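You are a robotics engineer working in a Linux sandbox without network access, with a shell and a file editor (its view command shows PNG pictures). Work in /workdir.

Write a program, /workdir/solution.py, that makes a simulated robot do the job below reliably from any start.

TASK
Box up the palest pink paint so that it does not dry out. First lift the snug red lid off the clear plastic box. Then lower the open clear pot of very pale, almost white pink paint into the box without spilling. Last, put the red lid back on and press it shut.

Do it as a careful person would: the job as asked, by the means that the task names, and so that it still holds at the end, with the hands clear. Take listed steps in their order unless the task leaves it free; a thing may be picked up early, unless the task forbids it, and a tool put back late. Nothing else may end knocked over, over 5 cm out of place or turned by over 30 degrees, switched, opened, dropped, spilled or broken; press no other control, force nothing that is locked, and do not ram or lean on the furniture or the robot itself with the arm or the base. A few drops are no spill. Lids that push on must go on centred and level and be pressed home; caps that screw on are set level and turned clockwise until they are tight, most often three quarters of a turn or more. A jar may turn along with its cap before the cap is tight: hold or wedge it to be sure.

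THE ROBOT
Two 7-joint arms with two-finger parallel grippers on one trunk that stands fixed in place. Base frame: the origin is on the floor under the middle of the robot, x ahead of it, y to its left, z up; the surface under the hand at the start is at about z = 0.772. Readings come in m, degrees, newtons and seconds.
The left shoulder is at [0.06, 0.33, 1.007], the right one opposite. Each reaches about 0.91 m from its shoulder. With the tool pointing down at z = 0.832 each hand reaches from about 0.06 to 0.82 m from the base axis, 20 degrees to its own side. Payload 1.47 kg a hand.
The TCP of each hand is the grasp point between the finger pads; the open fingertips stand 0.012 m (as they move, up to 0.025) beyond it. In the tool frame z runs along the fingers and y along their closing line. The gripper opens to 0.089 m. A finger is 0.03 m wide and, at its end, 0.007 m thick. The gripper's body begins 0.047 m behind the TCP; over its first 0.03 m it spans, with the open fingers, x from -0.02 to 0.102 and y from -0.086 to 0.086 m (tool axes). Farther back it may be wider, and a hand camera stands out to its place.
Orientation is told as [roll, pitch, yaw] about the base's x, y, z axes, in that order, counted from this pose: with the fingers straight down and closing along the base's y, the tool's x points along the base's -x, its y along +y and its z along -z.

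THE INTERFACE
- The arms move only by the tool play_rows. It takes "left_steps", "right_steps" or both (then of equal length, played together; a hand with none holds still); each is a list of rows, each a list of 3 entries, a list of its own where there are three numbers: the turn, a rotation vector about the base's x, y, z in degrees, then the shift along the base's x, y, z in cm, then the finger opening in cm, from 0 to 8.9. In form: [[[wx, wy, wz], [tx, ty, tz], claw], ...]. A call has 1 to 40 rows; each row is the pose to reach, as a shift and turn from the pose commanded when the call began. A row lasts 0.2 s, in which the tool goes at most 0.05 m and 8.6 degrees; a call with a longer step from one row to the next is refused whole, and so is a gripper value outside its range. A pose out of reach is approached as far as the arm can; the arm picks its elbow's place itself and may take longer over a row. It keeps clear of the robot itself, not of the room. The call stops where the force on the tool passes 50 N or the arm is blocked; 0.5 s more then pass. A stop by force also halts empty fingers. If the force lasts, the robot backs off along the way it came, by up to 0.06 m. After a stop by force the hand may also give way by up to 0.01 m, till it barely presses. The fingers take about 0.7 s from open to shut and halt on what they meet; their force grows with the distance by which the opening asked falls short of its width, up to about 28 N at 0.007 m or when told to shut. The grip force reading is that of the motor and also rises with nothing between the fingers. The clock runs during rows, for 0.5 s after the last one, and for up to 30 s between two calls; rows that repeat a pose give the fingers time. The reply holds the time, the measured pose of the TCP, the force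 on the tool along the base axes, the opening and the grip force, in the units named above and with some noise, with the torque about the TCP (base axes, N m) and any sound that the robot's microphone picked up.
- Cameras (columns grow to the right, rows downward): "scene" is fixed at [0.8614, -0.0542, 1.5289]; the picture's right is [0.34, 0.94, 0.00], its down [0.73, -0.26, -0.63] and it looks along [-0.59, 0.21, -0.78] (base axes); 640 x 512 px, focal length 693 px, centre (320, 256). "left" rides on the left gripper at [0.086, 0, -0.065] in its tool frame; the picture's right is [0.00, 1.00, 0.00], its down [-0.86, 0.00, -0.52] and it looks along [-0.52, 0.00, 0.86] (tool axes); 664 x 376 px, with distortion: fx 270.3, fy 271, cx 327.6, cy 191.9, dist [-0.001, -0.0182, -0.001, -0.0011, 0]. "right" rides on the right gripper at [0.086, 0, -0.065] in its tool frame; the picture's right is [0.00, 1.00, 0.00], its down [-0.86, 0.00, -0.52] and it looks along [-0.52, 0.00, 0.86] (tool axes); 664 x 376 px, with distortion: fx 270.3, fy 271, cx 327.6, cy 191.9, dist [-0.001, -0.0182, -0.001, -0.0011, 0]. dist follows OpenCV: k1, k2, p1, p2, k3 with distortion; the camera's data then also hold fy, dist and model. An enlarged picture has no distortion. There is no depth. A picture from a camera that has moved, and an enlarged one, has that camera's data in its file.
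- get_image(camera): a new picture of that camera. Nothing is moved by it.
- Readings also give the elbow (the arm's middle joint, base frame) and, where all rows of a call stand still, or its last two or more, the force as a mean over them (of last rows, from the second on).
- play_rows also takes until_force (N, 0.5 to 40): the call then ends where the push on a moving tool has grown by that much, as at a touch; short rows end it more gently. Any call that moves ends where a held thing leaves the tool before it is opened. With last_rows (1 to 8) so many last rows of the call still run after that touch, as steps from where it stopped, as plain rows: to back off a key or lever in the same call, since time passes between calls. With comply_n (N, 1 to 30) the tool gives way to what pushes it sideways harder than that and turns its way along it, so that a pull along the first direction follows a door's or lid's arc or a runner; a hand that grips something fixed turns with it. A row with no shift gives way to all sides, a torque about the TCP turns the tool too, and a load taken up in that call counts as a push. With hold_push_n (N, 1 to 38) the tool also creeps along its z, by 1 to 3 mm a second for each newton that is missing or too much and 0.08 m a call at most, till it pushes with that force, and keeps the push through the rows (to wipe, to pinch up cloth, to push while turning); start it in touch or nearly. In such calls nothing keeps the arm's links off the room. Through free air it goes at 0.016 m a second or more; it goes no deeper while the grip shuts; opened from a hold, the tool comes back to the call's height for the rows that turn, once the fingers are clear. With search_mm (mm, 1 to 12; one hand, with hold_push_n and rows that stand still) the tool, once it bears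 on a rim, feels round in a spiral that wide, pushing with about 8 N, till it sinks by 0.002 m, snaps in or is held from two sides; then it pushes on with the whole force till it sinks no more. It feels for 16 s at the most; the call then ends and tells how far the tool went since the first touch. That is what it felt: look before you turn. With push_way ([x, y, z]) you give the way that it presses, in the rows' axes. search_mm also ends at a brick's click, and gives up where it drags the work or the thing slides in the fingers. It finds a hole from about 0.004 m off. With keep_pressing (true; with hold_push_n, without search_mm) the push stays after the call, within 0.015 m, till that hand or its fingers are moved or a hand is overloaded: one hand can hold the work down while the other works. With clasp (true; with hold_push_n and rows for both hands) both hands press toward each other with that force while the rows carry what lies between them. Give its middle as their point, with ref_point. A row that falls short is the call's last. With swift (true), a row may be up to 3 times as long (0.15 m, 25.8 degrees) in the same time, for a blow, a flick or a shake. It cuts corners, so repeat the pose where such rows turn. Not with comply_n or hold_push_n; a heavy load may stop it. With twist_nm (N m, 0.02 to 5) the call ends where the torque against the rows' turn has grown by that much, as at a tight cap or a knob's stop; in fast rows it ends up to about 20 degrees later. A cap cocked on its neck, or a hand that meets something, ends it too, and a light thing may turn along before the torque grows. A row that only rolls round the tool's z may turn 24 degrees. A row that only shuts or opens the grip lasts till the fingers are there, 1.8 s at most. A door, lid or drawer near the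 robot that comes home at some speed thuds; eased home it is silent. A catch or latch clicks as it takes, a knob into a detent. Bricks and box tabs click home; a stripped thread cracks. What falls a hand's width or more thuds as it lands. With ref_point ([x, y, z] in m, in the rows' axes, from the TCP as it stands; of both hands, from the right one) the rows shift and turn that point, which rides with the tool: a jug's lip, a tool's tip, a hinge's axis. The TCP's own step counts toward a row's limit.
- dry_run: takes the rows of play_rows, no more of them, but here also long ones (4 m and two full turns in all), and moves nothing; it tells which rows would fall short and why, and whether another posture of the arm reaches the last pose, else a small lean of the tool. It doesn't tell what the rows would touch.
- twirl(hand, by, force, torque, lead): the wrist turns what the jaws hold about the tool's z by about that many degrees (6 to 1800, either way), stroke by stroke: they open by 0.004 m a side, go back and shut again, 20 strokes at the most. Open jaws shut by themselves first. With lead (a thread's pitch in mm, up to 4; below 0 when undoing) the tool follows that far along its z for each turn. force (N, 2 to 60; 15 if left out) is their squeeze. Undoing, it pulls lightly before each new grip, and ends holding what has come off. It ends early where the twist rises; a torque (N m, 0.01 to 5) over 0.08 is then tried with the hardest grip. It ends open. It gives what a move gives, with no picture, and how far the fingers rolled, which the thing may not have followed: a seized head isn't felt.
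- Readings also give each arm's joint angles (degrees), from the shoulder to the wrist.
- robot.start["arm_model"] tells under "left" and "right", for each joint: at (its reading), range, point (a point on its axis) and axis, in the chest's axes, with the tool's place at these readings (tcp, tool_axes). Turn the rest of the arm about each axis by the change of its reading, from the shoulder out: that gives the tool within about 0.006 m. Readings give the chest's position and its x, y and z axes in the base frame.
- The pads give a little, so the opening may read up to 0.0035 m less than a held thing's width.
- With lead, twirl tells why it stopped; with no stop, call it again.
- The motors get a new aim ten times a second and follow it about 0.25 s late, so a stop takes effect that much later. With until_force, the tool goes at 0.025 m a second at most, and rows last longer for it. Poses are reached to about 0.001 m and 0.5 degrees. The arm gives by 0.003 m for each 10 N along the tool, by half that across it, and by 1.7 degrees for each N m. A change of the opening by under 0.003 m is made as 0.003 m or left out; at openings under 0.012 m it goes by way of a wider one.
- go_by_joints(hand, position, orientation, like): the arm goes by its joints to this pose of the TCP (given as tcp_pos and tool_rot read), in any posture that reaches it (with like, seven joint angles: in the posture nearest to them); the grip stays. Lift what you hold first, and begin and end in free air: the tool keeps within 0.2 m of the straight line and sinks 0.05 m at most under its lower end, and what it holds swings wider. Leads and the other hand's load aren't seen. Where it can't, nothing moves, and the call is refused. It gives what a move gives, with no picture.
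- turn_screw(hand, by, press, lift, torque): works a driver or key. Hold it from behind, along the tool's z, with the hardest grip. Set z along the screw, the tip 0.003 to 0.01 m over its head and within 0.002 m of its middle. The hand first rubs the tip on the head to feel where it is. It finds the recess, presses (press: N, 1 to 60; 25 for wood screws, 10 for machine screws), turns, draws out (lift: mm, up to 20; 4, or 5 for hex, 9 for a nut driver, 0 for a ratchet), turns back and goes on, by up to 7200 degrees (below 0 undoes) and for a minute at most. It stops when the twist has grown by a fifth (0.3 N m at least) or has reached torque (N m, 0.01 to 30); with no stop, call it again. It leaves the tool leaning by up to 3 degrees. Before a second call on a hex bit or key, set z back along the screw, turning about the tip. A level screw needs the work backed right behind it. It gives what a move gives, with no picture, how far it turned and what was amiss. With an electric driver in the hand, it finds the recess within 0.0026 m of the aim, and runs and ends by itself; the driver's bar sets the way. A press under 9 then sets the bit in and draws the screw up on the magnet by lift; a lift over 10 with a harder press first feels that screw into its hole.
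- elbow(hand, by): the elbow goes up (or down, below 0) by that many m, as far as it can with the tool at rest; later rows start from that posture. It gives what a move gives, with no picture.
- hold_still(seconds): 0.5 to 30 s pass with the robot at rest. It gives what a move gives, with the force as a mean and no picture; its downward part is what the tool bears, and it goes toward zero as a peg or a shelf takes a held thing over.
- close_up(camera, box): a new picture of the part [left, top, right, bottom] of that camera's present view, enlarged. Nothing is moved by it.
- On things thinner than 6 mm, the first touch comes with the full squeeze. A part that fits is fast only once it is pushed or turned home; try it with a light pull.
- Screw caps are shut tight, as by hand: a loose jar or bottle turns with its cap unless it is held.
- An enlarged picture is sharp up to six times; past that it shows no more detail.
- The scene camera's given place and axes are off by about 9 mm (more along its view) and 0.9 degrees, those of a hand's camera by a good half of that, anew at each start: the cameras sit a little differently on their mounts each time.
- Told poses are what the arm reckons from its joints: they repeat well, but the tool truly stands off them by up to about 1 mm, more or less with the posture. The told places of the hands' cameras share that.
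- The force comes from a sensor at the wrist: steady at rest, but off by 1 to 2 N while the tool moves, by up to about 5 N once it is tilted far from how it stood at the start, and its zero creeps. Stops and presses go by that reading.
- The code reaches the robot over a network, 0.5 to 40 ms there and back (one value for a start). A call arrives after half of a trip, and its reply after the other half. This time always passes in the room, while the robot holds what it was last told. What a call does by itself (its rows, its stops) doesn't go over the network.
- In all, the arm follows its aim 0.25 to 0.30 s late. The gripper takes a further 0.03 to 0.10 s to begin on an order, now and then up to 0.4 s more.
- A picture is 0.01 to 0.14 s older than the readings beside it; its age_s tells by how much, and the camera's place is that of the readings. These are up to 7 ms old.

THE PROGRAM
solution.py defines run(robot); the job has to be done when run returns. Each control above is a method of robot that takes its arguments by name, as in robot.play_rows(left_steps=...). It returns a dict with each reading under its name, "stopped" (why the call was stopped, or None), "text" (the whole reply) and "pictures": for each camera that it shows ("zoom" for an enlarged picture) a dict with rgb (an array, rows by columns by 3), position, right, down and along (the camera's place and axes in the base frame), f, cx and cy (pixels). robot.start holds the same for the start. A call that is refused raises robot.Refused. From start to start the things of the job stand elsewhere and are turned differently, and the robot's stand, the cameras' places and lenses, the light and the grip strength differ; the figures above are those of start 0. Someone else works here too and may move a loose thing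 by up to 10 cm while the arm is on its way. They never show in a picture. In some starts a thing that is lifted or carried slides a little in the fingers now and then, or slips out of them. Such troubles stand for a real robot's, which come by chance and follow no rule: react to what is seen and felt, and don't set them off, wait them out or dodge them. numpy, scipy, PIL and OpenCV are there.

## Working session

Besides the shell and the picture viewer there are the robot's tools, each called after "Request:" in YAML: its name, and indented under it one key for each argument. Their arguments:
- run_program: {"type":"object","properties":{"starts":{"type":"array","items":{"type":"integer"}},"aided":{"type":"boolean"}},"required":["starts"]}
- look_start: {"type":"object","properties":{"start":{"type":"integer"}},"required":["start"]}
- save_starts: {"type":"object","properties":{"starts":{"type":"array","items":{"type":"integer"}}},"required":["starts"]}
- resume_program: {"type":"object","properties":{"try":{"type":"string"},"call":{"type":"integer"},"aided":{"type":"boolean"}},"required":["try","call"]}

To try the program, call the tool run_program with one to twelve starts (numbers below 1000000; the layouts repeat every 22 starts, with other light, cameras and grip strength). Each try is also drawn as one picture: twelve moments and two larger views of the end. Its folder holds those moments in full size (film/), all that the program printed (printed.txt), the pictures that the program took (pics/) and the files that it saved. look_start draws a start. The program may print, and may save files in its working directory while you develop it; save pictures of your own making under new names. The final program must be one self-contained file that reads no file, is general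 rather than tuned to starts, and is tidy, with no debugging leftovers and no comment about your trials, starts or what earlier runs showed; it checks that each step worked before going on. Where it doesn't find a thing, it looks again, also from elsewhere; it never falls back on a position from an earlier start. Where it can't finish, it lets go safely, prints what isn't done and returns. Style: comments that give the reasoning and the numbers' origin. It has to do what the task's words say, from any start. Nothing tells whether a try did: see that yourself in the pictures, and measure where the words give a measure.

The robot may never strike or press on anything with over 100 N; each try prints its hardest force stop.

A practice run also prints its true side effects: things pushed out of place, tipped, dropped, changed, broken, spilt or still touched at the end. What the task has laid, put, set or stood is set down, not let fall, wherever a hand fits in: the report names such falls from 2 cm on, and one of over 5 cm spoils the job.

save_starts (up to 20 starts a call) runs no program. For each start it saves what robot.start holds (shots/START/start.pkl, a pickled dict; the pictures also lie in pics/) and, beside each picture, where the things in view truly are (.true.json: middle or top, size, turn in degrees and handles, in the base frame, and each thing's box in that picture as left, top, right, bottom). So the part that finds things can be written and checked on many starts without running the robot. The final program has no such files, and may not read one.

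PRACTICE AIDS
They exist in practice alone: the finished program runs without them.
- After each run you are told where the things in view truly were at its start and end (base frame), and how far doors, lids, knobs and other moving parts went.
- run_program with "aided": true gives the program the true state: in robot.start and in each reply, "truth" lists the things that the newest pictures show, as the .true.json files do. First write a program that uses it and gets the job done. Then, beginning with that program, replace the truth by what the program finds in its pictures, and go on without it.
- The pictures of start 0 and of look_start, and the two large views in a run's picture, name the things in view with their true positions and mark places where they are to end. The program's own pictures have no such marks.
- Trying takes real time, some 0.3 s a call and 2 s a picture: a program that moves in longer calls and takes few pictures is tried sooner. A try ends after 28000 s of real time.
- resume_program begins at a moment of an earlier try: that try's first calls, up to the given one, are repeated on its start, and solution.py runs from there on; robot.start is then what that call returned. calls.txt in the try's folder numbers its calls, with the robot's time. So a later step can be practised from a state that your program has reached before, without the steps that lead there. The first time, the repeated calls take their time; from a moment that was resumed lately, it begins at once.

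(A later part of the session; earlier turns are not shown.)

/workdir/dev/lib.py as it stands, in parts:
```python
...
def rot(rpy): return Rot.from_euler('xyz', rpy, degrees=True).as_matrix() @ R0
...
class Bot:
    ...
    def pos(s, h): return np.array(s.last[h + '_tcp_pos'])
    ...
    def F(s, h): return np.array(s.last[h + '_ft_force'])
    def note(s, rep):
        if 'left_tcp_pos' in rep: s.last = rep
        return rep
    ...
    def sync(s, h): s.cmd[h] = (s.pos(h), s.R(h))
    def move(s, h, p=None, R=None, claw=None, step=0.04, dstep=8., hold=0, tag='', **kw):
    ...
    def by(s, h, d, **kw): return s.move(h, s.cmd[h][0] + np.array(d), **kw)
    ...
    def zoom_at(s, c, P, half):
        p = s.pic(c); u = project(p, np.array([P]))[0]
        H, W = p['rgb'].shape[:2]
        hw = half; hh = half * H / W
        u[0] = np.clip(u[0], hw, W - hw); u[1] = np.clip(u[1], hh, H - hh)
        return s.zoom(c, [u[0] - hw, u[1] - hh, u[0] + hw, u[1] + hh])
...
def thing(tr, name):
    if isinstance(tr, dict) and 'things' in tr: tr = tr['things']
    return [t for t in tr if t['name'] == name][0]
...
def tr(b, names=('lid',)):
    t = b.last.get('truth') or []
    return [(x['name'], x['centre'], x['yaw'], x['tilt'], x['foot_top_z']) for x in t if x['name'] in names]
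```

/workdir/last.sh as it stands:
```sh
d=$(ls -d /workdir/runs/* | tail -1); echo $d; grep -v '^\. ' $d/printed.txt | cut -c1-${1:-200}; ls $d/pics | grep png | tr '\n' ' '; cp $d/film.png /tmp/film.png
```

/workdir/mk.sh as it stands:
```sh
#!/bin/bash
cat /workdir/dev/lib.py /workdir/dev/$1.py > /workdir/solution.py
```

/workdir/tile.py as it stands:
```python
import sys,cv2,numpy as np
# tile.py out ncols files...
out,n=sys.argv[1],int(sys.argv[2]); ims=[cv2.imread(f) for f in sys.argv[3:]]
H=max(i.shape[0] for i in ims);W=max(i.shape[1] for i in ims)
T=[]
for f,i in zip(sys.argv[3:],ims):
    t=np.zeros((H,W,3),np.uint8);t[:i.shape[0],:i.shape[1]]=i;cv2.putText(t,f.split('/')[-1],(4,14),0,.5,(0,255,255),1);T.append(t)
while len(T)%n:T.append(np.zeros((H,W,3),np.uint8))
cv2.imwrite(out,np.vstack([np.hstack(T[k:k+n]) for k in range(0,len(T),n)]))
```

View /tmp/t.png

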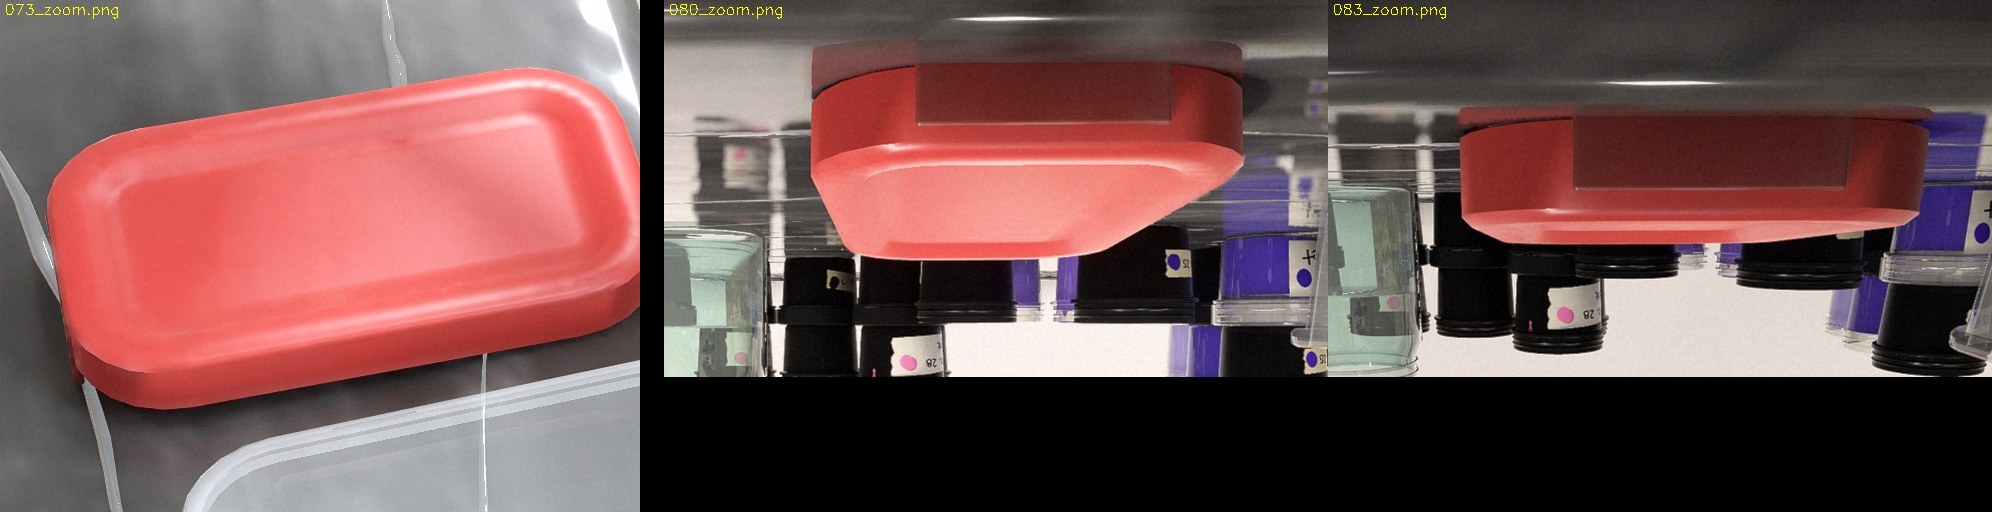

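```bash
cd /workdir; sed -n 58,62p runs/012_start4/calls.txt; cat > dev/e11.py <<'E'
def run(robot):
    b = Bot(robot)
    A, B = 'left', 'right'
    b.claw = {A: 8.9, B: 2.2}
    b.cmd[B] = (b.pos(B), rot([0, 0, 180]))
    c = np.array(thing(b.last['truth'], 'lid')['centre'])
    b.move(A, [0.42, 0.05, 1.0], rot([0, 0, 170]), tag='.')
    b.move(A, [0.42, 0.05, 1.0], rot([0, 0, 80]), tag='.')
    b.move(A, [0.42, 0.05, 1.0], rot([0, 0, 0]), tag='.')
    b.move(A, [0.47, c[1] - 0.043, 0.87], rot([0, -50, 0]), tag='cam')
    for pitch in (0, -3.3):
        L = thing(b.last['truth'], 'lid'); c = np.array(L['centre']); yaw = L['yaw']
        Rz = Rot.from_euler('z', yaw, degrees=True).as_matrix()
        R = Rz @ Rot.from_euler('xyz', [0, pitch, 0], degrees=True).as_matrix() @ rot([0, 0, 180])
        q = c + Rz @ [0, -0.043, 0.005]
        p = q - R[:, 2] * 0.025
        b.move(B, p + [0, 0, 0.012], R, claw=2.2, hold=2, tag='.')
        b.move(B, p - [0, 0, 0.005], step=0.001, until_force=2, tag='touch')
        b.zoom_at(A, q + [0, 0.008, 0.004], 50)
        b.move(B, claw=0, hold=2, tag='shut'); print(tr(b))
        b.zoom_at(A, q + [0, 0.008, 0.004], 50)
        b.by(B, [0, 0, 0.003], tag='lift'); print(tr(b))
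        b.zoom_at(A, q + [0, 0.008, 0.004], 50)
        b.by(B, [0, 0, 0.004], tag='lift'); print(tr(b))
        b.zoom_at(A, q + [0, 0.008, 0.004], 50)
        b.by(B, [0, 0, -0.005], tag='.')
        b.move(B, claw=2.2, hold=2, tag='.')
        b.by(B, [0, 0, 0.02], tag='.')
E
./mk.sh e11
```

```text
58 58.9 s play_rows
59 58.9 s get_image
60 61.3 s play_rows
61 61.3 s get_image
62 61.3 s close_up
```

Request:
resume_program:
  try: "012_start4"
  call: 59
  aided: true

```text
start 4: the program ran to its end; ended at 92 s after 36 calls; force stops 0; side effects: none; picture: runs/013_start4/film.png
truly, at the start (base frame, m): odds box middle [0.58, 0.0, 0.802], turned 0.0 degrees; pot of pale pink paint middle [0.67, 0.111, 0.799], turned 0.0 degrees; lid middle [0.58, 0.0, 0.831], turned 0.0 degrees; finished canvas middle [0.62, 0.43, 0.756], turned -99.0 degrees
truly, at the end (base frame, m): odds box middle [0.58, 0.0, 0.802], turned 0.0 degrees; pot of pale pink paint middle [0.67, 0.111, 0.799], turned 0.0 degrees; lid middle [0.591, -0.145, 0.785], turned 11.0 degrees; rinse jar middle [0.81, -0.295, 0.822], turned -90.0 degrees; pot of violet paint middle [0.827, -0.045, 0.799], turned -143.0 degrees; pot of violet paint middle [0.908, -0.133, 0.799], turned 28.0 degrees; pot of purple paint middle [0.903, -0.042, 0.799], turned -141.0 degrees; canvas middle [0.835, -0.45, 0.78], turned -88.0 degrees; pot of pink paint middle [0.97, -0.177, 0.855], turned -134.0 degrees; pot of pink paint middle [0.97, -0.177, 0.799], turned 28.0 degrees; pot lid middle [0.881, 0.061, 0.822], turned -125.0 degrees; pot of violet paint middle [0.881, 0.062, 0.855], turned -121.0 degrees; pot of violet paint middle [0.881, 0.061, 0.799], turned -125.0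 degrees; pot of violet paint middle [0.821, 0.119, 0.799], turned -139.0 degrees; pot of purple paint middle [0.985, -0.101, 0.799], turned -140.0 degrees; pot of violet paint middle [0.898, 0.136, 0.799], turned -137.0 degrees
-0.03, 0.04, 0.01] w 0.0211 0.1 STOP stopped in row 14 (right hand): the force on the tool changed by as much as was asked; the commanded pose now lies on the row's line, as far along as the tool got []
shut right t 75.9 [0.6014, -0.1983, 0.8172] [-0.4, 0.2, -179.0] F [1.0, -0.2, 2.2] T [0.1, -0.07, -0.02] w 0.012 26.9   []
[('lid', [0.6, -0.155, 0.785], 0.0, 3, [0.772, 0.799])]
lift right t 77.0 [0.6005, -0.1982, 0.8178] [-0.1, 0.0, -178.9] F [0.9, 0.3, 1.5] T [0.03, -0.01, 0.02] w 0.0 20.8 STOP stopped in row 1 (right hand): the held thing left the tool; the commanded pose is now the measured one []
[('lid', [0.597, -0.156, 0.788], 6.0, 7, [0.77, 0.806])]
lift right t 77.8 [0.6005, -0.1984, 0.8211] [-0.1, -0.1, -178.9] F [0.0, 0.4, 0.0] T [-0.04, -0.01, 0.01] w 0.0 21.2   []
[('lid', [0.596, -0.156, 0.785], 6.0, 3, [0.772, 0.799])]
. right t 78.6 [0.6011, -0.1988, 0.8176] [-0.1, 0.0, -179.0] F [0.2, -0.3, 2.0] T [0.03, 0.0, 0.02] w 0.0 21.2   []
. right t 79.9 [0.6002, -0.1985, 0.8174] [-0.4, -0.5, -179.0] F [-0.4, -0.1, 2.3] T [0.08, 0.02, 0.01] w 0.0221 0.0   []
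. right t 80.7 [0.5999, -0.1982, 0.8364] [-0.1, -0.3, -179.0] F [0.3, 0.0, -0.3] T [-0.01, 0.03, 0.01] w 0.0221 0.0   []
. right t 82.1 [0.5979, -0.1867, 0.8262] [0.1, 2.9, -169.1] F [0.3, 0.1, -0.1] T [-0.02, 0.03, 0.0] w 0.0221 0.2   []
touch right t 85.5 [0.5982, -0.1866, 0.8154] [0.0, 2.9, -169.1] F [0.1, -0.1, 0.5] T [0.0, 0.02, 0.02] w 0.0221 0.1 STOP stopped in row 15 (right hand): the force on the tool changed by as much as was asked; the commanded pose now lies on the row's line, as far along as the tool got []
shut right t 87.0 [0.5983, -0.1866, 0.8155] [0.1, 2.9, -169.1] F [0.3, -0.1, -0.2] T [-0.01, 0.02, 0.01] w 0.012 26.9   []
[('lid', [0.591, -0.144, 0.786], 11.0, 3, [0.772, 0.799])]
lift right t 87.8 [0.5979, -0.1866, 0.8183] [0.1, 2.9, -169.1] F [0.3, -0.3, -0.6] T [0.04, 0.02, 0.01] w 0.012 27.3   []
[('lid', [0.59, -0.145, 0.789], 11.0, 3, [0.775, 0.802])]
lift right t 88.6 [0.5979, -0.1867, 0.8223] [0.1, 2.9, -169.1] F [0.3, 0.0, -0.5] T [0.0, 0.01, 0.0] w 0.012 26.9   []
[('lid', [0.59, -0.145, 0.792], 11.0, 3, [0.779, 0.806])]
. right t 89.4 [0.598, -0.1866, 0.8171] [0.1, 2.9, -169.1] F [0.3, -0.2, -0.5] T [0.02, 0.02, 0.02] w 0.012 27.1   []
. right t 90.8 [0.598, -0.1866, 0.817] [0.1, 2.9, -169.1] F [0.3, -0.3, -0.2] T [0.04, 0.03, 0.02] w 0.0221 0.0   []
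. right t 91.5 [0.597, -0.1867, 0.8373] [0.1, 2.9, -169.2] F [0.3, -0.3, -0.3] T [0.05, 0.03, 0.0] w 0.0221 0.1   []
```

```bash
cd /workdir; ./last.sh 150 | head -40;  cd $(ls -d runs/* | tail -1)/pics; python3 /workdir/tile.py /tmp/t.png 2 *zoom.png
```

```text
/workdir/runs/013_start4
cam left t 69.4 [0.4698, -0.1984, 0.8693] [-0.1, -49.8, 0.1] F [-0.7, -0.5, 0.4] T [0.05, -0.02, 0.05] w 0.0888 0.0   []
touch right t 73.9 [0.6012, -0.1984, 0.8161] [-0.2, 0.2, -178.9] F [0.4, 0.2, 0.2] T [-0.03, 0.04, 0.01] w 0.0211 0.1 STOP stopped in row 14 (right ha
shut right t 75.9 [0.6014, -0.1983, 0.8172] [-0.4, 0.2, -179.0] F [1.0, -0.2, 2.2] T [0.1, -0.07, -0.02] w 0.012 26.9   []
[('lid', [0.6, -0.155, 0.785], 0.0, 3, [0.772, 0.799])]
lift right t 77.0 [0.6005, -0.1982, 0.8178] [-0.1, 0.0, -178.9] F [0.9, 0.3, 1.5] T [0.03, -0.01, 0.02] w 0.0 20.8 STOP stopped in row 1 (right hand):
[('lid', [0.597, -0.156, 0.788], 6.0, 7, [0.77, 0.806])]
lift right t 77.8 [0.6005, -0.1984, 0.8211] [-0.1, -0.1, -178.9] F [0.0, 0.4, 0.0] T [-0.04, -0.01, 0.01] w 0.0 21.2   []
[('lid', [0.596, -0.156, 0.785], 6.0, 3, [0.772, 0.799])]
touch right t 85.5 [0.5982, -0.1866, 0.8154] [0.0, 2.9, -169.1] F [0.1, -0.1, 0.5] T [0.0, 0.02, 0.02] w 0.0221 0.1 STOP stopped in row 15 (right hand
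shut right t 87.0 [0.5983, -0.1866, 0.8155] [0.1, 2.9, -169.1] F [0.3, -0.1, -0.2] T [-0.01, 0.02, 0.01] w 0.012 26.9   []
[('lid', [0.591, -0.144, 0.786], 11.0, 3, [0.772, 0.799])]
lift right t 87.8 [0.5979, -0.1866, 0.8183] [0.1, 2.9, -169.1] F [0.3, -0.3, -0.6] T [0.04, 0.02, 0.01] w 0.012 27.3   []
[('lid', [0.59, -0.145, 0.789], 11.0, 3, [0.775, 0.802])]
lift right t 88.6 [0.5979, -0.1867, 0.8223] [0.1, 2.9, -169.1] F [0.3, 0.0, -0.5] T [0.0, 0.01, 0.0] w 0.012 26.9   []
[('lid', [0.59, -0.145, 0.792], 11.0, 3, [0.779, 0.806])]
071_scene.png 080_left.png 081_zoom.png 084_left.png 085_zoom.png 087_left.png 088_zoom.png 090_left.png 091_zoom.png 098_left.png 099_zoom.png 101_left.png 102_zoom.png 105_left.png 106_zoom.png 108_left.png 109_zoom.png 
```

View /tmp/t.png

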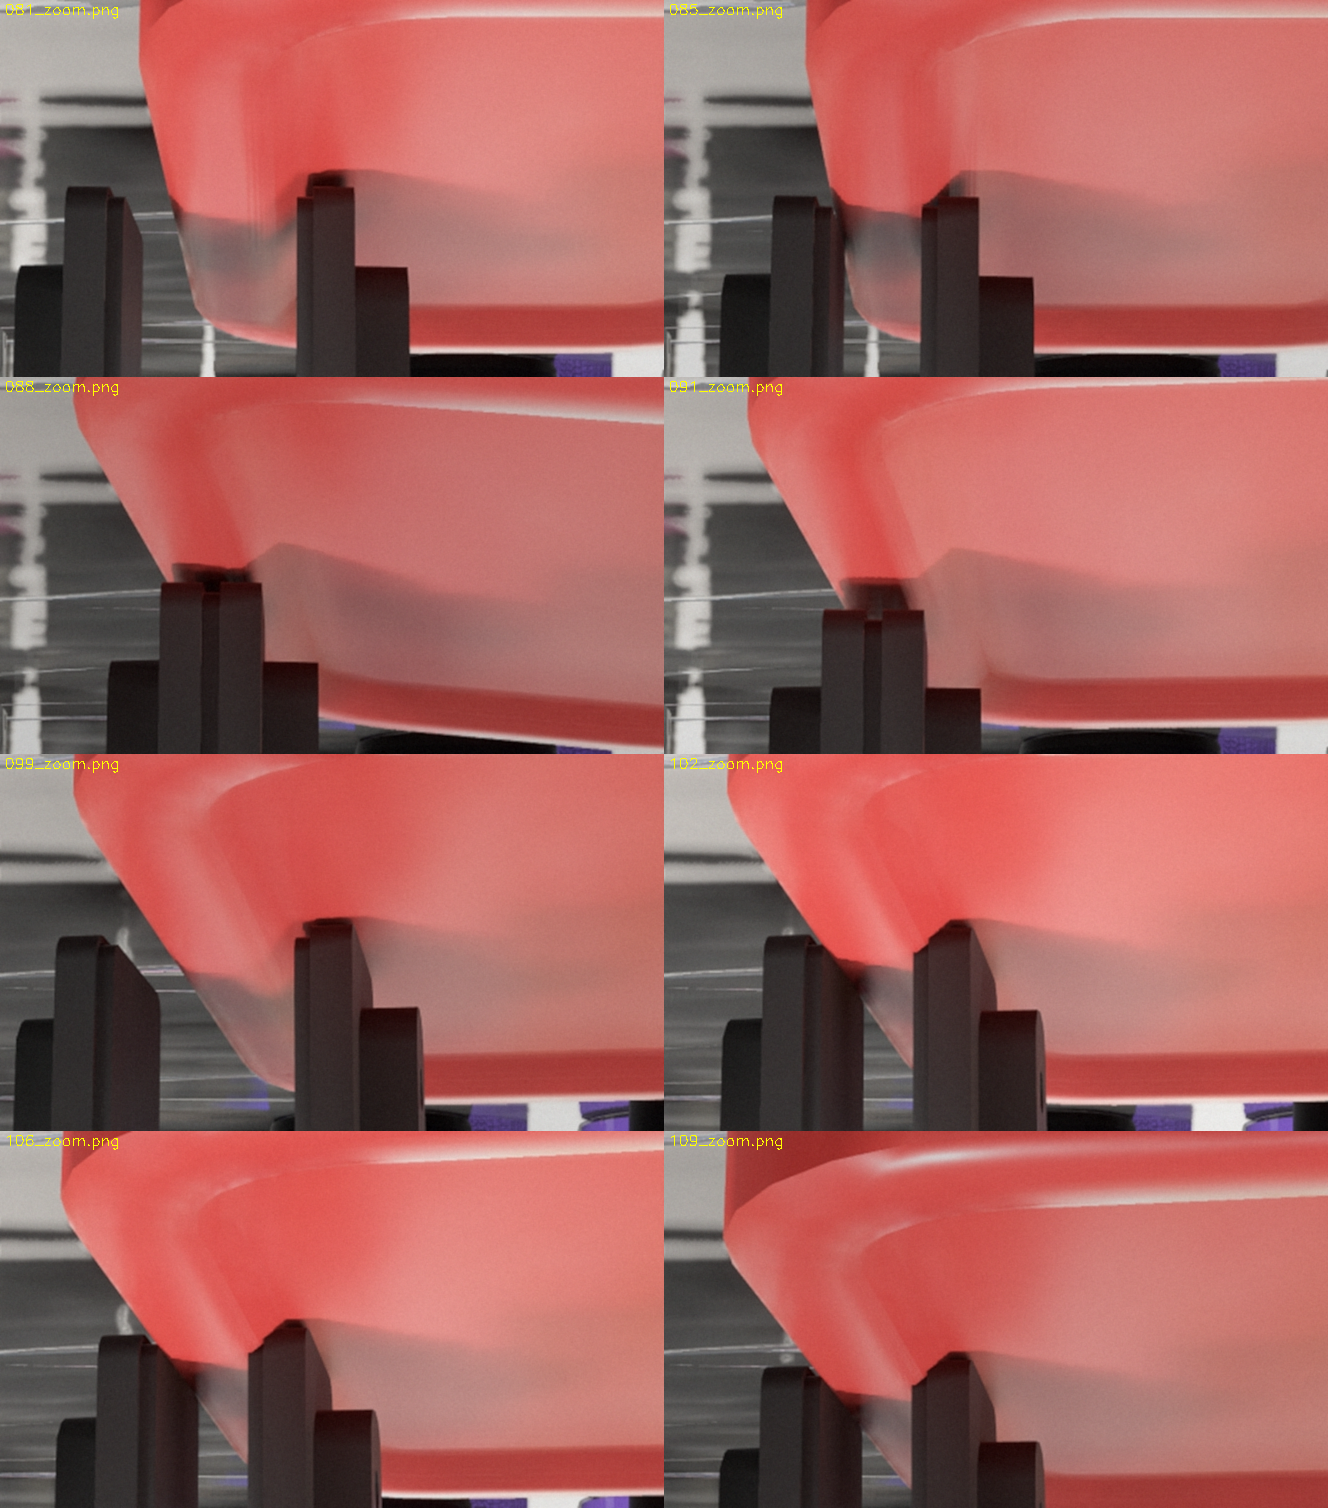

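```bash
cd /workdir; sed -n 82,92p runs/008_start4/calls.txt; cat > dev/e12.py <<'E'
def Rz(a): return Rot.from_euler('z', a, degrees=True).as_matrix()
def run(robot):
    b = Bot(robot)
    A, B = 'left', 'right'
    b.claw = {A: 8.2, B: 2.2}
    b.cmd[B] = (b.pos(B), rot([0, 0, 180]))
    N = ('lid', 'odds box')
    for k, (dx, dy, dyaw) in enumerate([(0.003, 0, 0), (0, 0.003, 0), (0, -0.003, 0), (0.003, 0.003, 0), (-0.0025, -0.003, 0), (0, 0, 2.5), (0.002, -0.002, -2)]):
        L = thing(b.last['truth'], 'lid'); c = np.array(L['centre']); yaw = L['yaw']
        X = thing(b.last['truth'], 'odds box'); cb = np.array(X['centre'])
        R = Rz(yaw) @ Rot.from_euler('y', -3.3 if c[2] < 0.8 else 0, degrees=True).as_matrix() @ rot([0, 0, 180])
        p = c + Rz(yaw) @ [0, -0.043, 0.005] - R[:, 2] * 0.025
        b.move(B, p + [0, 0, 0.014], R, claw=2.2, hold=2, tag='.')
        b.move(B, p - [0, 0, 0.005], step=0.001, until_force=2, tag='.')
        b.move(B, claw=0, hold=2, tag='.')
        r = b.move(B, [p[0], p[1], 0.885], step=0.01, tag='.')
        if r['stopped']: print('LOST', r['stopped'], tr(b, N)); continue
        yb = X['yaw'] + dyaw
        q = np.array([cb[0] + dx, cb[1] + dy, 0]) + Rz(yb) @ [0, -0.0428, 0]
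        b.move(B, q + [0, 0, 0.885], rot([0, 0, 180 + yb]), step=0.02, tag='.')
        b.move(B, q + [0, 0, 0.8715], step=0.003, hold=1, tag='.')
        print('CASE', dx, dy, dyaw, tr(b, N))
        b.move(B, claw=2.2, hold=2, tag='.')
        b.by(B, [0, 0, 0.012], tag='.'); print('  released', tr(b, N))
        m = np.array([cb[0], cb[1], 0])
        b.move(B, m + [0, 0, 0.882], rot([0, 0, 180 + X['yaw']]), claw=0, hold=3, tag='.')
        b.move(B, m + [0, 0, 0.855], step=0.001, until_force=2, tag='.')
        print('  touch', b.pos(B), tr(b, N))
        for rad in (0.4, 0.7):
            if b.pos(B)[2] < 0.8628: break
            rows = []
            for i in range(1, 31):
                a = i * 2 * np.pi / 12; rr = rad * min(1, i / 6, (30 - i) / 6)
                rows.append([[0, 0, 0], [rr * np.cos(a), rr * np.sin(a), 0], 0])
            r = b.note(robot.play_rows(right_steps=rows, hold_push_n=3)); b.sync(B)
            print('  wiggle', rad, b.pos(B), b.F(B), r['stopped'], tr(b, N))
        b.by(B, [0, 0, 0.015], tag='.')
E
./mk.sh e12
```

```text
82 81.0 s get_image
83 81.0 s get_image
84 81.0 s close_up
85 83.1 s play_rows
86 84.7 s play_rows
87 87.0 s play_rows
88 88.4 s play_rows
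89 88.4 s get_image
90 89.6 s play_rows
91 89.6 s get_image
92 89.6 s get_image
```

Request:
resume_program:
  try: "008_start4"
  call: 85
  aided: true

```text
start 4: the program ran to its end; ended at 269 s after 85 calls; force stops 0; side effects: none; picture: runs/014_start4/film.png
truly, at the start (base frame, m): odds box middle [0.58, 0.0, 0.802], turned 0.0 degrees; pot of pale pink paint middle [0.67, 0.111, 0.799], turned 0.0 degrees; lid middle [0.58, 0.0, 0.831], turned 0.0 degrees; finished canvas middle [0.62, 0.43, 0.756], turned -99.0 degrees
truly, at the end (base frame, m): odds box middle [0.577, -0.004, 0.802], turned -2.0 degrees; pot of pale pink paint middle [0.578, -0.004, 0.803], turned -2.0 degrees; lid middle [0.576, -0.004, 0.833], turned -2.0 degrees; pot of violet paint middle [0.827, -0.045, 0.799], turned -143.0 degrees; pot of violet paint middle [0.821, 0.119, 0.799], turned -139.0 degrees; pot of violet paint middle [0.881, 0.062, 0.855], turned -121.0 degrees; pot lid middle [0.881, 0.061, 0.822], turned -125.0 degrees; finished canvas middle [0.62, 0.43, 0.756], turned -99.0 degrees; pot of violet paint middle [0.881, 0.061, 0.799], turned -125.0 degrees; pot of purple paint middle [0.903, -0.042, 0.799], turned -141.0 degrees; pot of violet paint middle [0.898, 0.136, 0.799], turned -137.0 degrees; rinse jar middle [0.81, -0.295, 0.822], turned -90.0 degrees; pot of cobalt paint middle [0.781, 0.436, 0.775], turned -131.0 degrees; pot of violet paint middle [0.962, 0.069, 0.855], turned -122.0 degrees; pot lid middle [0.962, 0.069, 0.822], turned -112.0 degrees; pot of cobalt paint middle [0.867, 0.351, 0.775], turned -141.0 degrees
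 [1.  0.6 2.9] None [('odds box', [0.579, -0.001, 0.802], -2.0, 0, [0.772, 0.833]), ('lid', [0.579, -0.001, 0.833], -2.0, 0, [0.824, 0.841])]
. right t 244.4 [0.5817, -0.0054, 0.8751] [0.2, 0.2, 177.9] F [0.5, 0.0, -0.3] T [0.02, 0.06, 0.01] w 0.0 20.9   []
. right t 245.8 [0.5773, -0.0444, 0.8755] [0.1, -0.1, 177.9] F [0.3, 0.0, -0.3] T [0.01, 0.05, 0.02] w 0.0221 0.1   []
. right t 249.8 [0.5776, -0.0451, 0.8626] [0.1, -0.1, 177.9] F [0.2, 0.4, 0.6] T [-0.04, 0.01, 0.02] w 0.0221 0.1 STOP stopped in row 17 (right hand): the force on the tool changed by as much as was asked; the commanded pose now lies on the row's line, as far along as the tool got []
. right t 251.1 [0.5776, -0.0451, 0.8627] [0.1, -0.1, 177.9] F [0.1, 0.4, 0.0] T [-0.07, 0.02, 0.03] w 0.012 27.4   []
. right t 252.3 [0.5777, -0.0443, 0.8845] [0.1, -0.1, 177.9] F [0.3, -0.2, -0.9] T [0.03, 0.04, 0.01] w 0.012 26.7   []
. right t 253.1 [0.5783, -0.0457, 0.8847] [0.1, -0.1, 176.0] F [0.3, 0.0, -1.1] T [0.0, 0.05, 0.0] w 0.012 26.5   []
. right t 254.8 [0.5778, -0.0457, 0.8712] [0.1, -0.1, 176.0] F [0.6, 0.0, -0.6] T [0.0, 0.07, 0.01] w 0.012 26.8   []
CASE 0.002 -0.002 -2 [('odds box', [0.579, -0.002, 0.802], -2.0, 0, [0.772, 0.833]), ('lid', [0.58, -0.003, 0.841], -4.0, 0, [0.833, 0.85])]
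. right t 256.2 [0.5778, -0.0457, 0.8712] [0.1, -0.1, 176.0] F [0.5, 0.0, -0.4] T [0.01, 0.07, 0.01] w 0.0221 0.0   []
. right t 257.0 [0.578, -0.0455, 0.8834] [0.0, 0.0, 176.0] F [0.6, 0.1, -0.5] T [0.01, 0.08, 0.01] w 0.0221 0.1   []
  released [('odds box', [0.579, -0.002, 0.802], -2.0, 0, [0.772, 0.833]), ('lid', [0.581, -0.003, 0.841], -4.0, 0, [0.833, 0.849])]
. right t 258.5 [0.579, -0.001, 0.8813] [-0.1, 0.0, 177.8] F [0.5, -0.5, -0.5] T [0.09, 0.07, 0.01] w 0.0 21.9   []
. right t 261.9 [0.5787, -0.0011, 0.8702] [0.0, 0.0, 177.8] F [0.4, 0.0, 0.0] T [0.0, 0.06, 0.02] w 0.0 21.0 STOP stopped in row 14 (right hand): the force on the tool changed by as much as was asked; the commanded pose now lies on the row's line, as far along as the tool got []
  touch [ 0.5787 -0.0011  0.8702] [('odds box', [0.579, -0.002, 0.802], -2.0, 0, [0.772, 0.833]), ('lid', [0.581, -0.003, 0.841], -4.0, 0, [0.833, 0.849])]
  wiggle 0.4 [5.794e-01 2.000e-04 8.617e-01] [1.1 0.8 2.4] None [('odds box', [0.577, -0.004, 0.802], -2.0, 0, [0.772, 0.833]), ('lid', [0.576, -0.004, 0.833], -2.0, 0, [0.824, 0.841])]
. right t 269.4 [0.5787, -0.0008, 0.874] [-0.1, 0.0, 177.8] F [0.2, 0.5, 0.1] T [-0.06, 0.03, 0.01] w 0.0 21.4   []
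```

```bash
cd /workdir; ./last.sh 250 | sed 's/odds box/box/g'| head -60
```

```text
/workdir/runs/014_start4
CASE 0.003 0 0 [('box', [0.58, 0.0, 0.802], 0.0, 0, [0.772, 0.833]), ('lid', [0.582, 0.0, 0.841], 0.0, 0, [0.832, 0.85])]
  released [('box', [0.58, 0.0, 0.802], 0.0, 0, [0.772, 0.833]), ('lid', [0.583, 0.0, 0.837], 0.0, 4, [0.822, 0.852])]
  touch [5.793e-01 5.000e-04 8.673e-01] [('box', [0.58, 0.0, 0.802], 0.0, 0, [0.772, 0.833]), ('lid', [0.583, 0.0, 0.837], 0.0, 4, [0.822, 0.852])]
  wiggle 0.4 [5.801e-01 6.000e-04 8.615e-01] [0.7 0.  2.6] None [('box', [0.579, 0.005, 0.802], -1.0, 0, [0.772, 0.833]), ('lid', [0.579, 0.005, 0.833], -1.0, 0, [0.824, 0.841])]
CASE 0 0.003 0 [('box', [0.579, 0.004, 0.802], -1.0, 0, [0.772, 0.833]), ('lid', [0.579, 0.007, 0.842], -1.0, 1, [0.832, 0.851])]
  released [('box', [0.579, 0.004, 0.802], -1.0, 0, [0.772, 0.833]), ('lid', [0.579, 0.01, 0.838], -1.0, 10, [0.821, 0.854])]
  touch [0.5788 0.0045 0.8681] [('box', [0.579, 0.004, 0.802], -1.0, 0, [0.772, 0.833]), ('lid', [0.579, 0.01, 0.838], -1.0, 10, [0.821, 0.854])]
  wiggle 0.4 [0.5783 0.0053 0.8676] [0.6 0.6 2.5] None [('box', [0.579, 0.001, 0.802], -1.0, 0, [0.772, 0.833]), ('lid', [0.578, 0.01, 0.837], 0.0, 10, [0.82, 0.854])]
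  wiggle 0.7 [0.578  0.0059 0.8669] [0.4 1.3 3. ] None [('box', [0.579, -0.006, 0.802], 0.0, 0, [0.772, 0.833]), ('lid', [0.579, 0.009, 0.837], 0.0, 11, [0.819, 0.855])]
CASE 0 -0.003 0 [('box', [0.579, -0.006, 0.802], 0.0, 0, [0.772, 0.833]), ('lid', [0.578, -0.009, 0.841], 0.0, 0, [0.832, 0.85])]
  released [('box', [0.579, -0.006, 0.802], 0.0, 0, [0.772, 0.833]), ('lid', [0.579, -0.01, 0.838], 0.0, 9, [0.821, 0.854])]
  touch [ 0.5796 -0.0056  0.868 ] [('box', [0.579, -0.006, 0.802], 0.0, 0, [0.772, 0.833]), ('lid', [0.579, -0.01, 0.838], 0.0, 9, [0.821, 0.854])]
  wiggle 0.4 [ 0.5792 -0.006   0.8621] [ 0.2  0.2 -0.2] None [('box', [0.582, -0.007, 0.802], 0.0, 0, [0.772, 0.833]), ('lid', [0.582, -0.007, 0.833], 0.0, 0, [0.824, 0.841])]
CASE 0.003 0.003 0 [('box', [0.582, -0.007, 0.802], 0.0, 0, [0.772, 0.833]), ('lid', [0.584, -0.005, 0.841], 0.0, 1, [0.832, 0.85])]
  released [('box', [0.582, -0.007, 0.802], 0.0, 0, [0.772, 0.833]), ('lid', [0.586, -0.002, 0.838], -3.0, 7, [0.82, 0.857])]
  touch [ 0.5819 -0.0067  0.8694] [('box', [0.582, -0.007, 0.802], 0.0, 0, [0.772, 0.833]), ('lid', [0.586, -0.002, 0.838], -3.0, 7, [0.82, 0.857])]
  wiggle 0.4 [ 0.5817 -0.0059  0.8691] [0.8 0.9 3. ] None [('box', [0.581, -0.008, 0.802], 0.0, 0, [0.772, 0.833]), ('lid', [0.586, -0.001, 0.838], -3.0, 8, [0.82, 0.857])]
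  wiggle 0.7 [ 0.5803 -0.0053  0.8679] [-1.   0.9  3.1] None [('box', [0.582, -0.004, 0.802], -2.0, 0, [0.772, 0.833]), ('lid', [0.585, -0.003, 0.837], -4.0, 6, [0.82, 0.855])]
CASE -0.0025 -0.003 0 [('box', [0.582, -0.005, 0.802], -2.0, 0, [0.772, 0.833]), ('lid', [0.582, -0.004, 0.833], -2.0, 0, [0.824, 0.841])]
  released [('box', [0.582, -0.005, 0.802], -2.0, 0, [0.772, 0.833]), ('lid', [0.582, -0.004, 0.833], -2.0, 0, [0.824, 0.841])]
  touch [ 0.5814 -0.0056  0.8615] [('box', [0.582, -0.005, 0.802], -2.0, 0, [0.772, 0.833]), ('lid', [0.582, -0.004, 0.833], -2.0, 0, [0.824, 0.841])]
CASE 0 0 2.5 [('box', [0.582, -0.005, 0.802], -2.0, 0, [0.772, 0.833]), ('lid', [0.581, -0.005, 0.841], 0.0, 0, [0.833, 0.85])]
  released [('box', [0.582, -0.005, 0.802], -2.0, 0, [0.772, 0.833]), ('lid', [0.581, -0.005, 0.841], 0.0, 0, [0.833, 0.849])]
  touch [ 0.5816 -0.0053  0.87  ] [('box', [0.582, -0.005, 0.802], -2.0, 0, [0.772, 0.833]), ('lid', [0.581, -0.005, 0.841], 0.0, 0, [0.833, 0.849])]
  wiggle 0.4 [ 0.5815 -0.0041  0.8614] [1.  0.6 2.9] None [('box', [0.579, -0.001, 0.802], -2.0, 0, [0.772, 0.833]), ('lid', [0.579, -0.001, 0.833], -2.0, 0, [0.824, 0.841])]
CASE 0.002 -0.002 -2 [('box', [0.579, -0.002, 0.802], -2.0, 0, [0.772, 0.833]), ('lid', [0.58, -0.003, 0.841], -4.0, 0, [0.833, 0.85])]
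  released [('box', [0.579, -0.002, 0.802], -2.0, 0, [0.772, 0.833]), ('lid', [0.581, -0.003, 0.841], -4.0, 0, [0.833, 0.849])]
  touch [ 0.5787 -0.0011  0.8702] [('box', [0.579, -0.002, 0.802], -2.0, 0, [0.772, 0.833]), ('lid', [0.581, -0.003, 0.841], -4.0, 0, [0.833, 0.849])]
  wiggle 0.4 [5.794e-01 2.000e-04 8.617e-01] [1.1 0.8 2.4] None [('box', [0.577, -0.004, 0.802], -2.0, 0, [0.772, 0.833]), ('lid', [0.576, -0.004, 0.833], -2.0, 0, [0.824, 0.841])]ls: cannot access '/workdir/runs/014_start4/pics': No such file or directory
```

```bash
cd /workdir && ls && cat dev/lib.py && cat mk.sh last.sh && ls runs dev
```

```text
crop.py
dev
last.sh
mk.sh
mont.py
pics
runs
shots
solution.py
start0
summ.py
tile.py
import numpy as np, cv2, time, pickle
from scipy.spatial.transform import Rotation as Rot
R0 = np.diag([-1., 1., -1.])
def rot(rpy): return Rot.from_euler('xyz', rpy, degrees=True).as_matrix() @ R0
def rpy(R): return Rot.from_matrix(R @ R0.T).as_euler('xyz', degrees=True)
def frame(z, x):
    z = np.array(z, float); z /= np.linalg.norm(z)
    x = np.array(x, float); x -= z * (x @ z); x /= np.linalg.norm(x)
    return np.column_stack([x, np.cross(z, x), z])
class Bot:
    def __init__(s, robot):
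        s.r = robot; s.last = robot.start; s.truth = robot.start.get('truth')
        s.claw = {h: min(8.9, 100 * s.last[h + '_gripper_width']) for h in ('left', 'right')}
        s.cmd = {h: (s.pos(h), s.R(h)) for h in ('left', 'right')}
    def pos(s, h): return np.array(s.last[h + '_tcp_pos'])
    def R(s, h): return rot(s.last[h + '_tool_rot'])
    def F(s, h): return np.array(s.last[h + '_ft_force'])
    def note(s, rep):
        if 'left_tcp_pos' in rep: s.last = rep
        return rep
    def show(s, tag, h):
        l = s.last
        print(tag, h, 't', l['time_s'], l[h + '_tcp_pos'], l[h + '_tool_rot'], 'F', l[h + '_ft_force'], 'T', l[h + '_wrist_torque'], 'w', l[h + '_gripper_width'], l[h + '_grasp_force'], 'STOP' if l['stopped'] else '', l['stopped'] or '', [x for x in l['text'].split('\n') if 'sound' in x.lower() or 'heard' in x.lower()])
    def sync(s, h): s.cmd[h] = (s.pos(h), s.R(h))
    def move(s, h, p=None, R=None, claw=None, step=0.04, dstep=8., hold=0, tag='', **kw):
        p0, Ra = s.cmd[h]
        p = p0 if p is None else np.array(p, float); R = Ra if R is None else R
        if claw is not None: s.claw[h] = claw
        w = Rot.from_matrix(R @ Ra.T).as_rotvec(degrees=True); d = p - p0
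        n = max(1, int(np.ceil(max(np.linalg.norm(d) / step, np.linalg.norm(w) / dstep))))
        fr = [(i + 1) / n for i in range(n)] + [1.] * hold
        done = 0.
        for k in range(0, len(fr), 40):
            rows = [[list(w * (f - done)), list(100 * d * (f - done)), s.claw[h]] for f in fr[k:k + 40]]
            rep = s.note(s.r.play_rows(**{h + '_steps': rows}, **kw))
            done = fr[k:k + 40][-1]
            if rep['stopped']: break
        if rep['stopped']: s.sync(h)
        else: s.cmd[h] = (p, R)
        s.show(tag or 'move', h)
        return rep
    def by(s, h, d, **kw): return s.move(h, s.cmd[h][0] + np.array(d), **kw)
    def joints(s, h, p, R, **kw):
        rep = s.note(s.r.go_by_joints(hand=h, position=list(map(float, p)), orientation=list(map(float, rpy(R))), **kw))
        s.sync(h); s.show('joints', h); print('   q', rep[h + '_joint angles'], 'elbow', rep[h + '_elbow']); return rep
    def pic(s, c): return s.r.get_image(camera=c)['pictures'][c]
    def zoom(s, c, box): return s.r.close_up(camera=c, box=[int(v) for v in box])['pictures']['zoom']
    def zoom_at(s, c, P, half):
        p = s.pic(c); u = project(p, np.array([P]))[0]
        H, W = p['rgb'].shape[:2]
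        hw = half; hh = half * H / W
        u[0] = np.clip(u[0], hw, W - hw); u[1] = np.clip(u[1], hh, H - hh)
        return s.zoom(c, [u[0] - hw, u[1] - hh, u[0] + hw, u[1] + hh])
def project(p, P):
    d = np.atleast_2d(P) - p['position']
    z = d @ p['along']; x = d @ p['right'] / z; y = d @ p['down'] / z
    if 'dist' in p:
        k1, k2, p1, p2, k3 = p['dist']; r2 = x * x + y * y; g = 1 + r2 * (k1 + r2 * (k2 + r2 * k3))
        x, y = x * g + 2 * p1 * x * y + p2 * (r2 + 2 * x * x), y * g + p1 * (r2 + 2 * y * y) + 2 * p2 * x * y
    return np.stack([p['cx'] + p['f'] * x, p['cy'] + p.get('fy', p['f']) * y], -1)
def thing(tr, name):
    if isinstance(tr, dict) and 'things' in tr: tr = tr['things']
    return [t for t in tr if t['name'] == name][0]
def tell(b, names=('odds box', 'lid', 'pot of pale pink paint')):
    tr = b.r.get_image(camera='scene').get('truth') or []
    for t in tr:
        if t['name'] in names: print('      TRUE', t['name'], t['centre'], t['yaw'], t['tilt'], t['foot_top_z'])
def holdR(t, yaw=0.):
    t = np.radians(t)
    return Rot.from_euler('z', yaw, degrees=True).as_matrix() @ frame([np.cos(t), 0, -np.sin(t)], [np.sin(t), 0, np.cos(t)])
def tr(b, names=('lid',)):
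    t = b.last.get('truth') or []
    return [(x['name'], x['centre'], x['yaw'], x['tilt'], x['foot_top_z']) for x in t if x['name'] in names]
#!/bin/bash
cat /workdir/dev/lib.py /workdir/dev/$1.py > /workdir/solution.py
d=$(ls -d /workdir/runs/* | tail -1); echo $d; grep -v '^\. ' $d/printed.txt | cut -c1-${1:-200}; ls $d/pics | grep png | tr '\n' ' '; cp $d/film.png /tmp/film.png
dev:
e1.py
e10.py
e11.py
e12.py
e2.py
e3.py
e4.py
e5.py
e6.py
e7.py
e8.py
e9.py
lib.py

runs:
003_start4
004_start4
005_start4
006_start4
007_start4
008_start4
009_start4
010_start4
011_start4
012_start4
013_start4
014_start4
```

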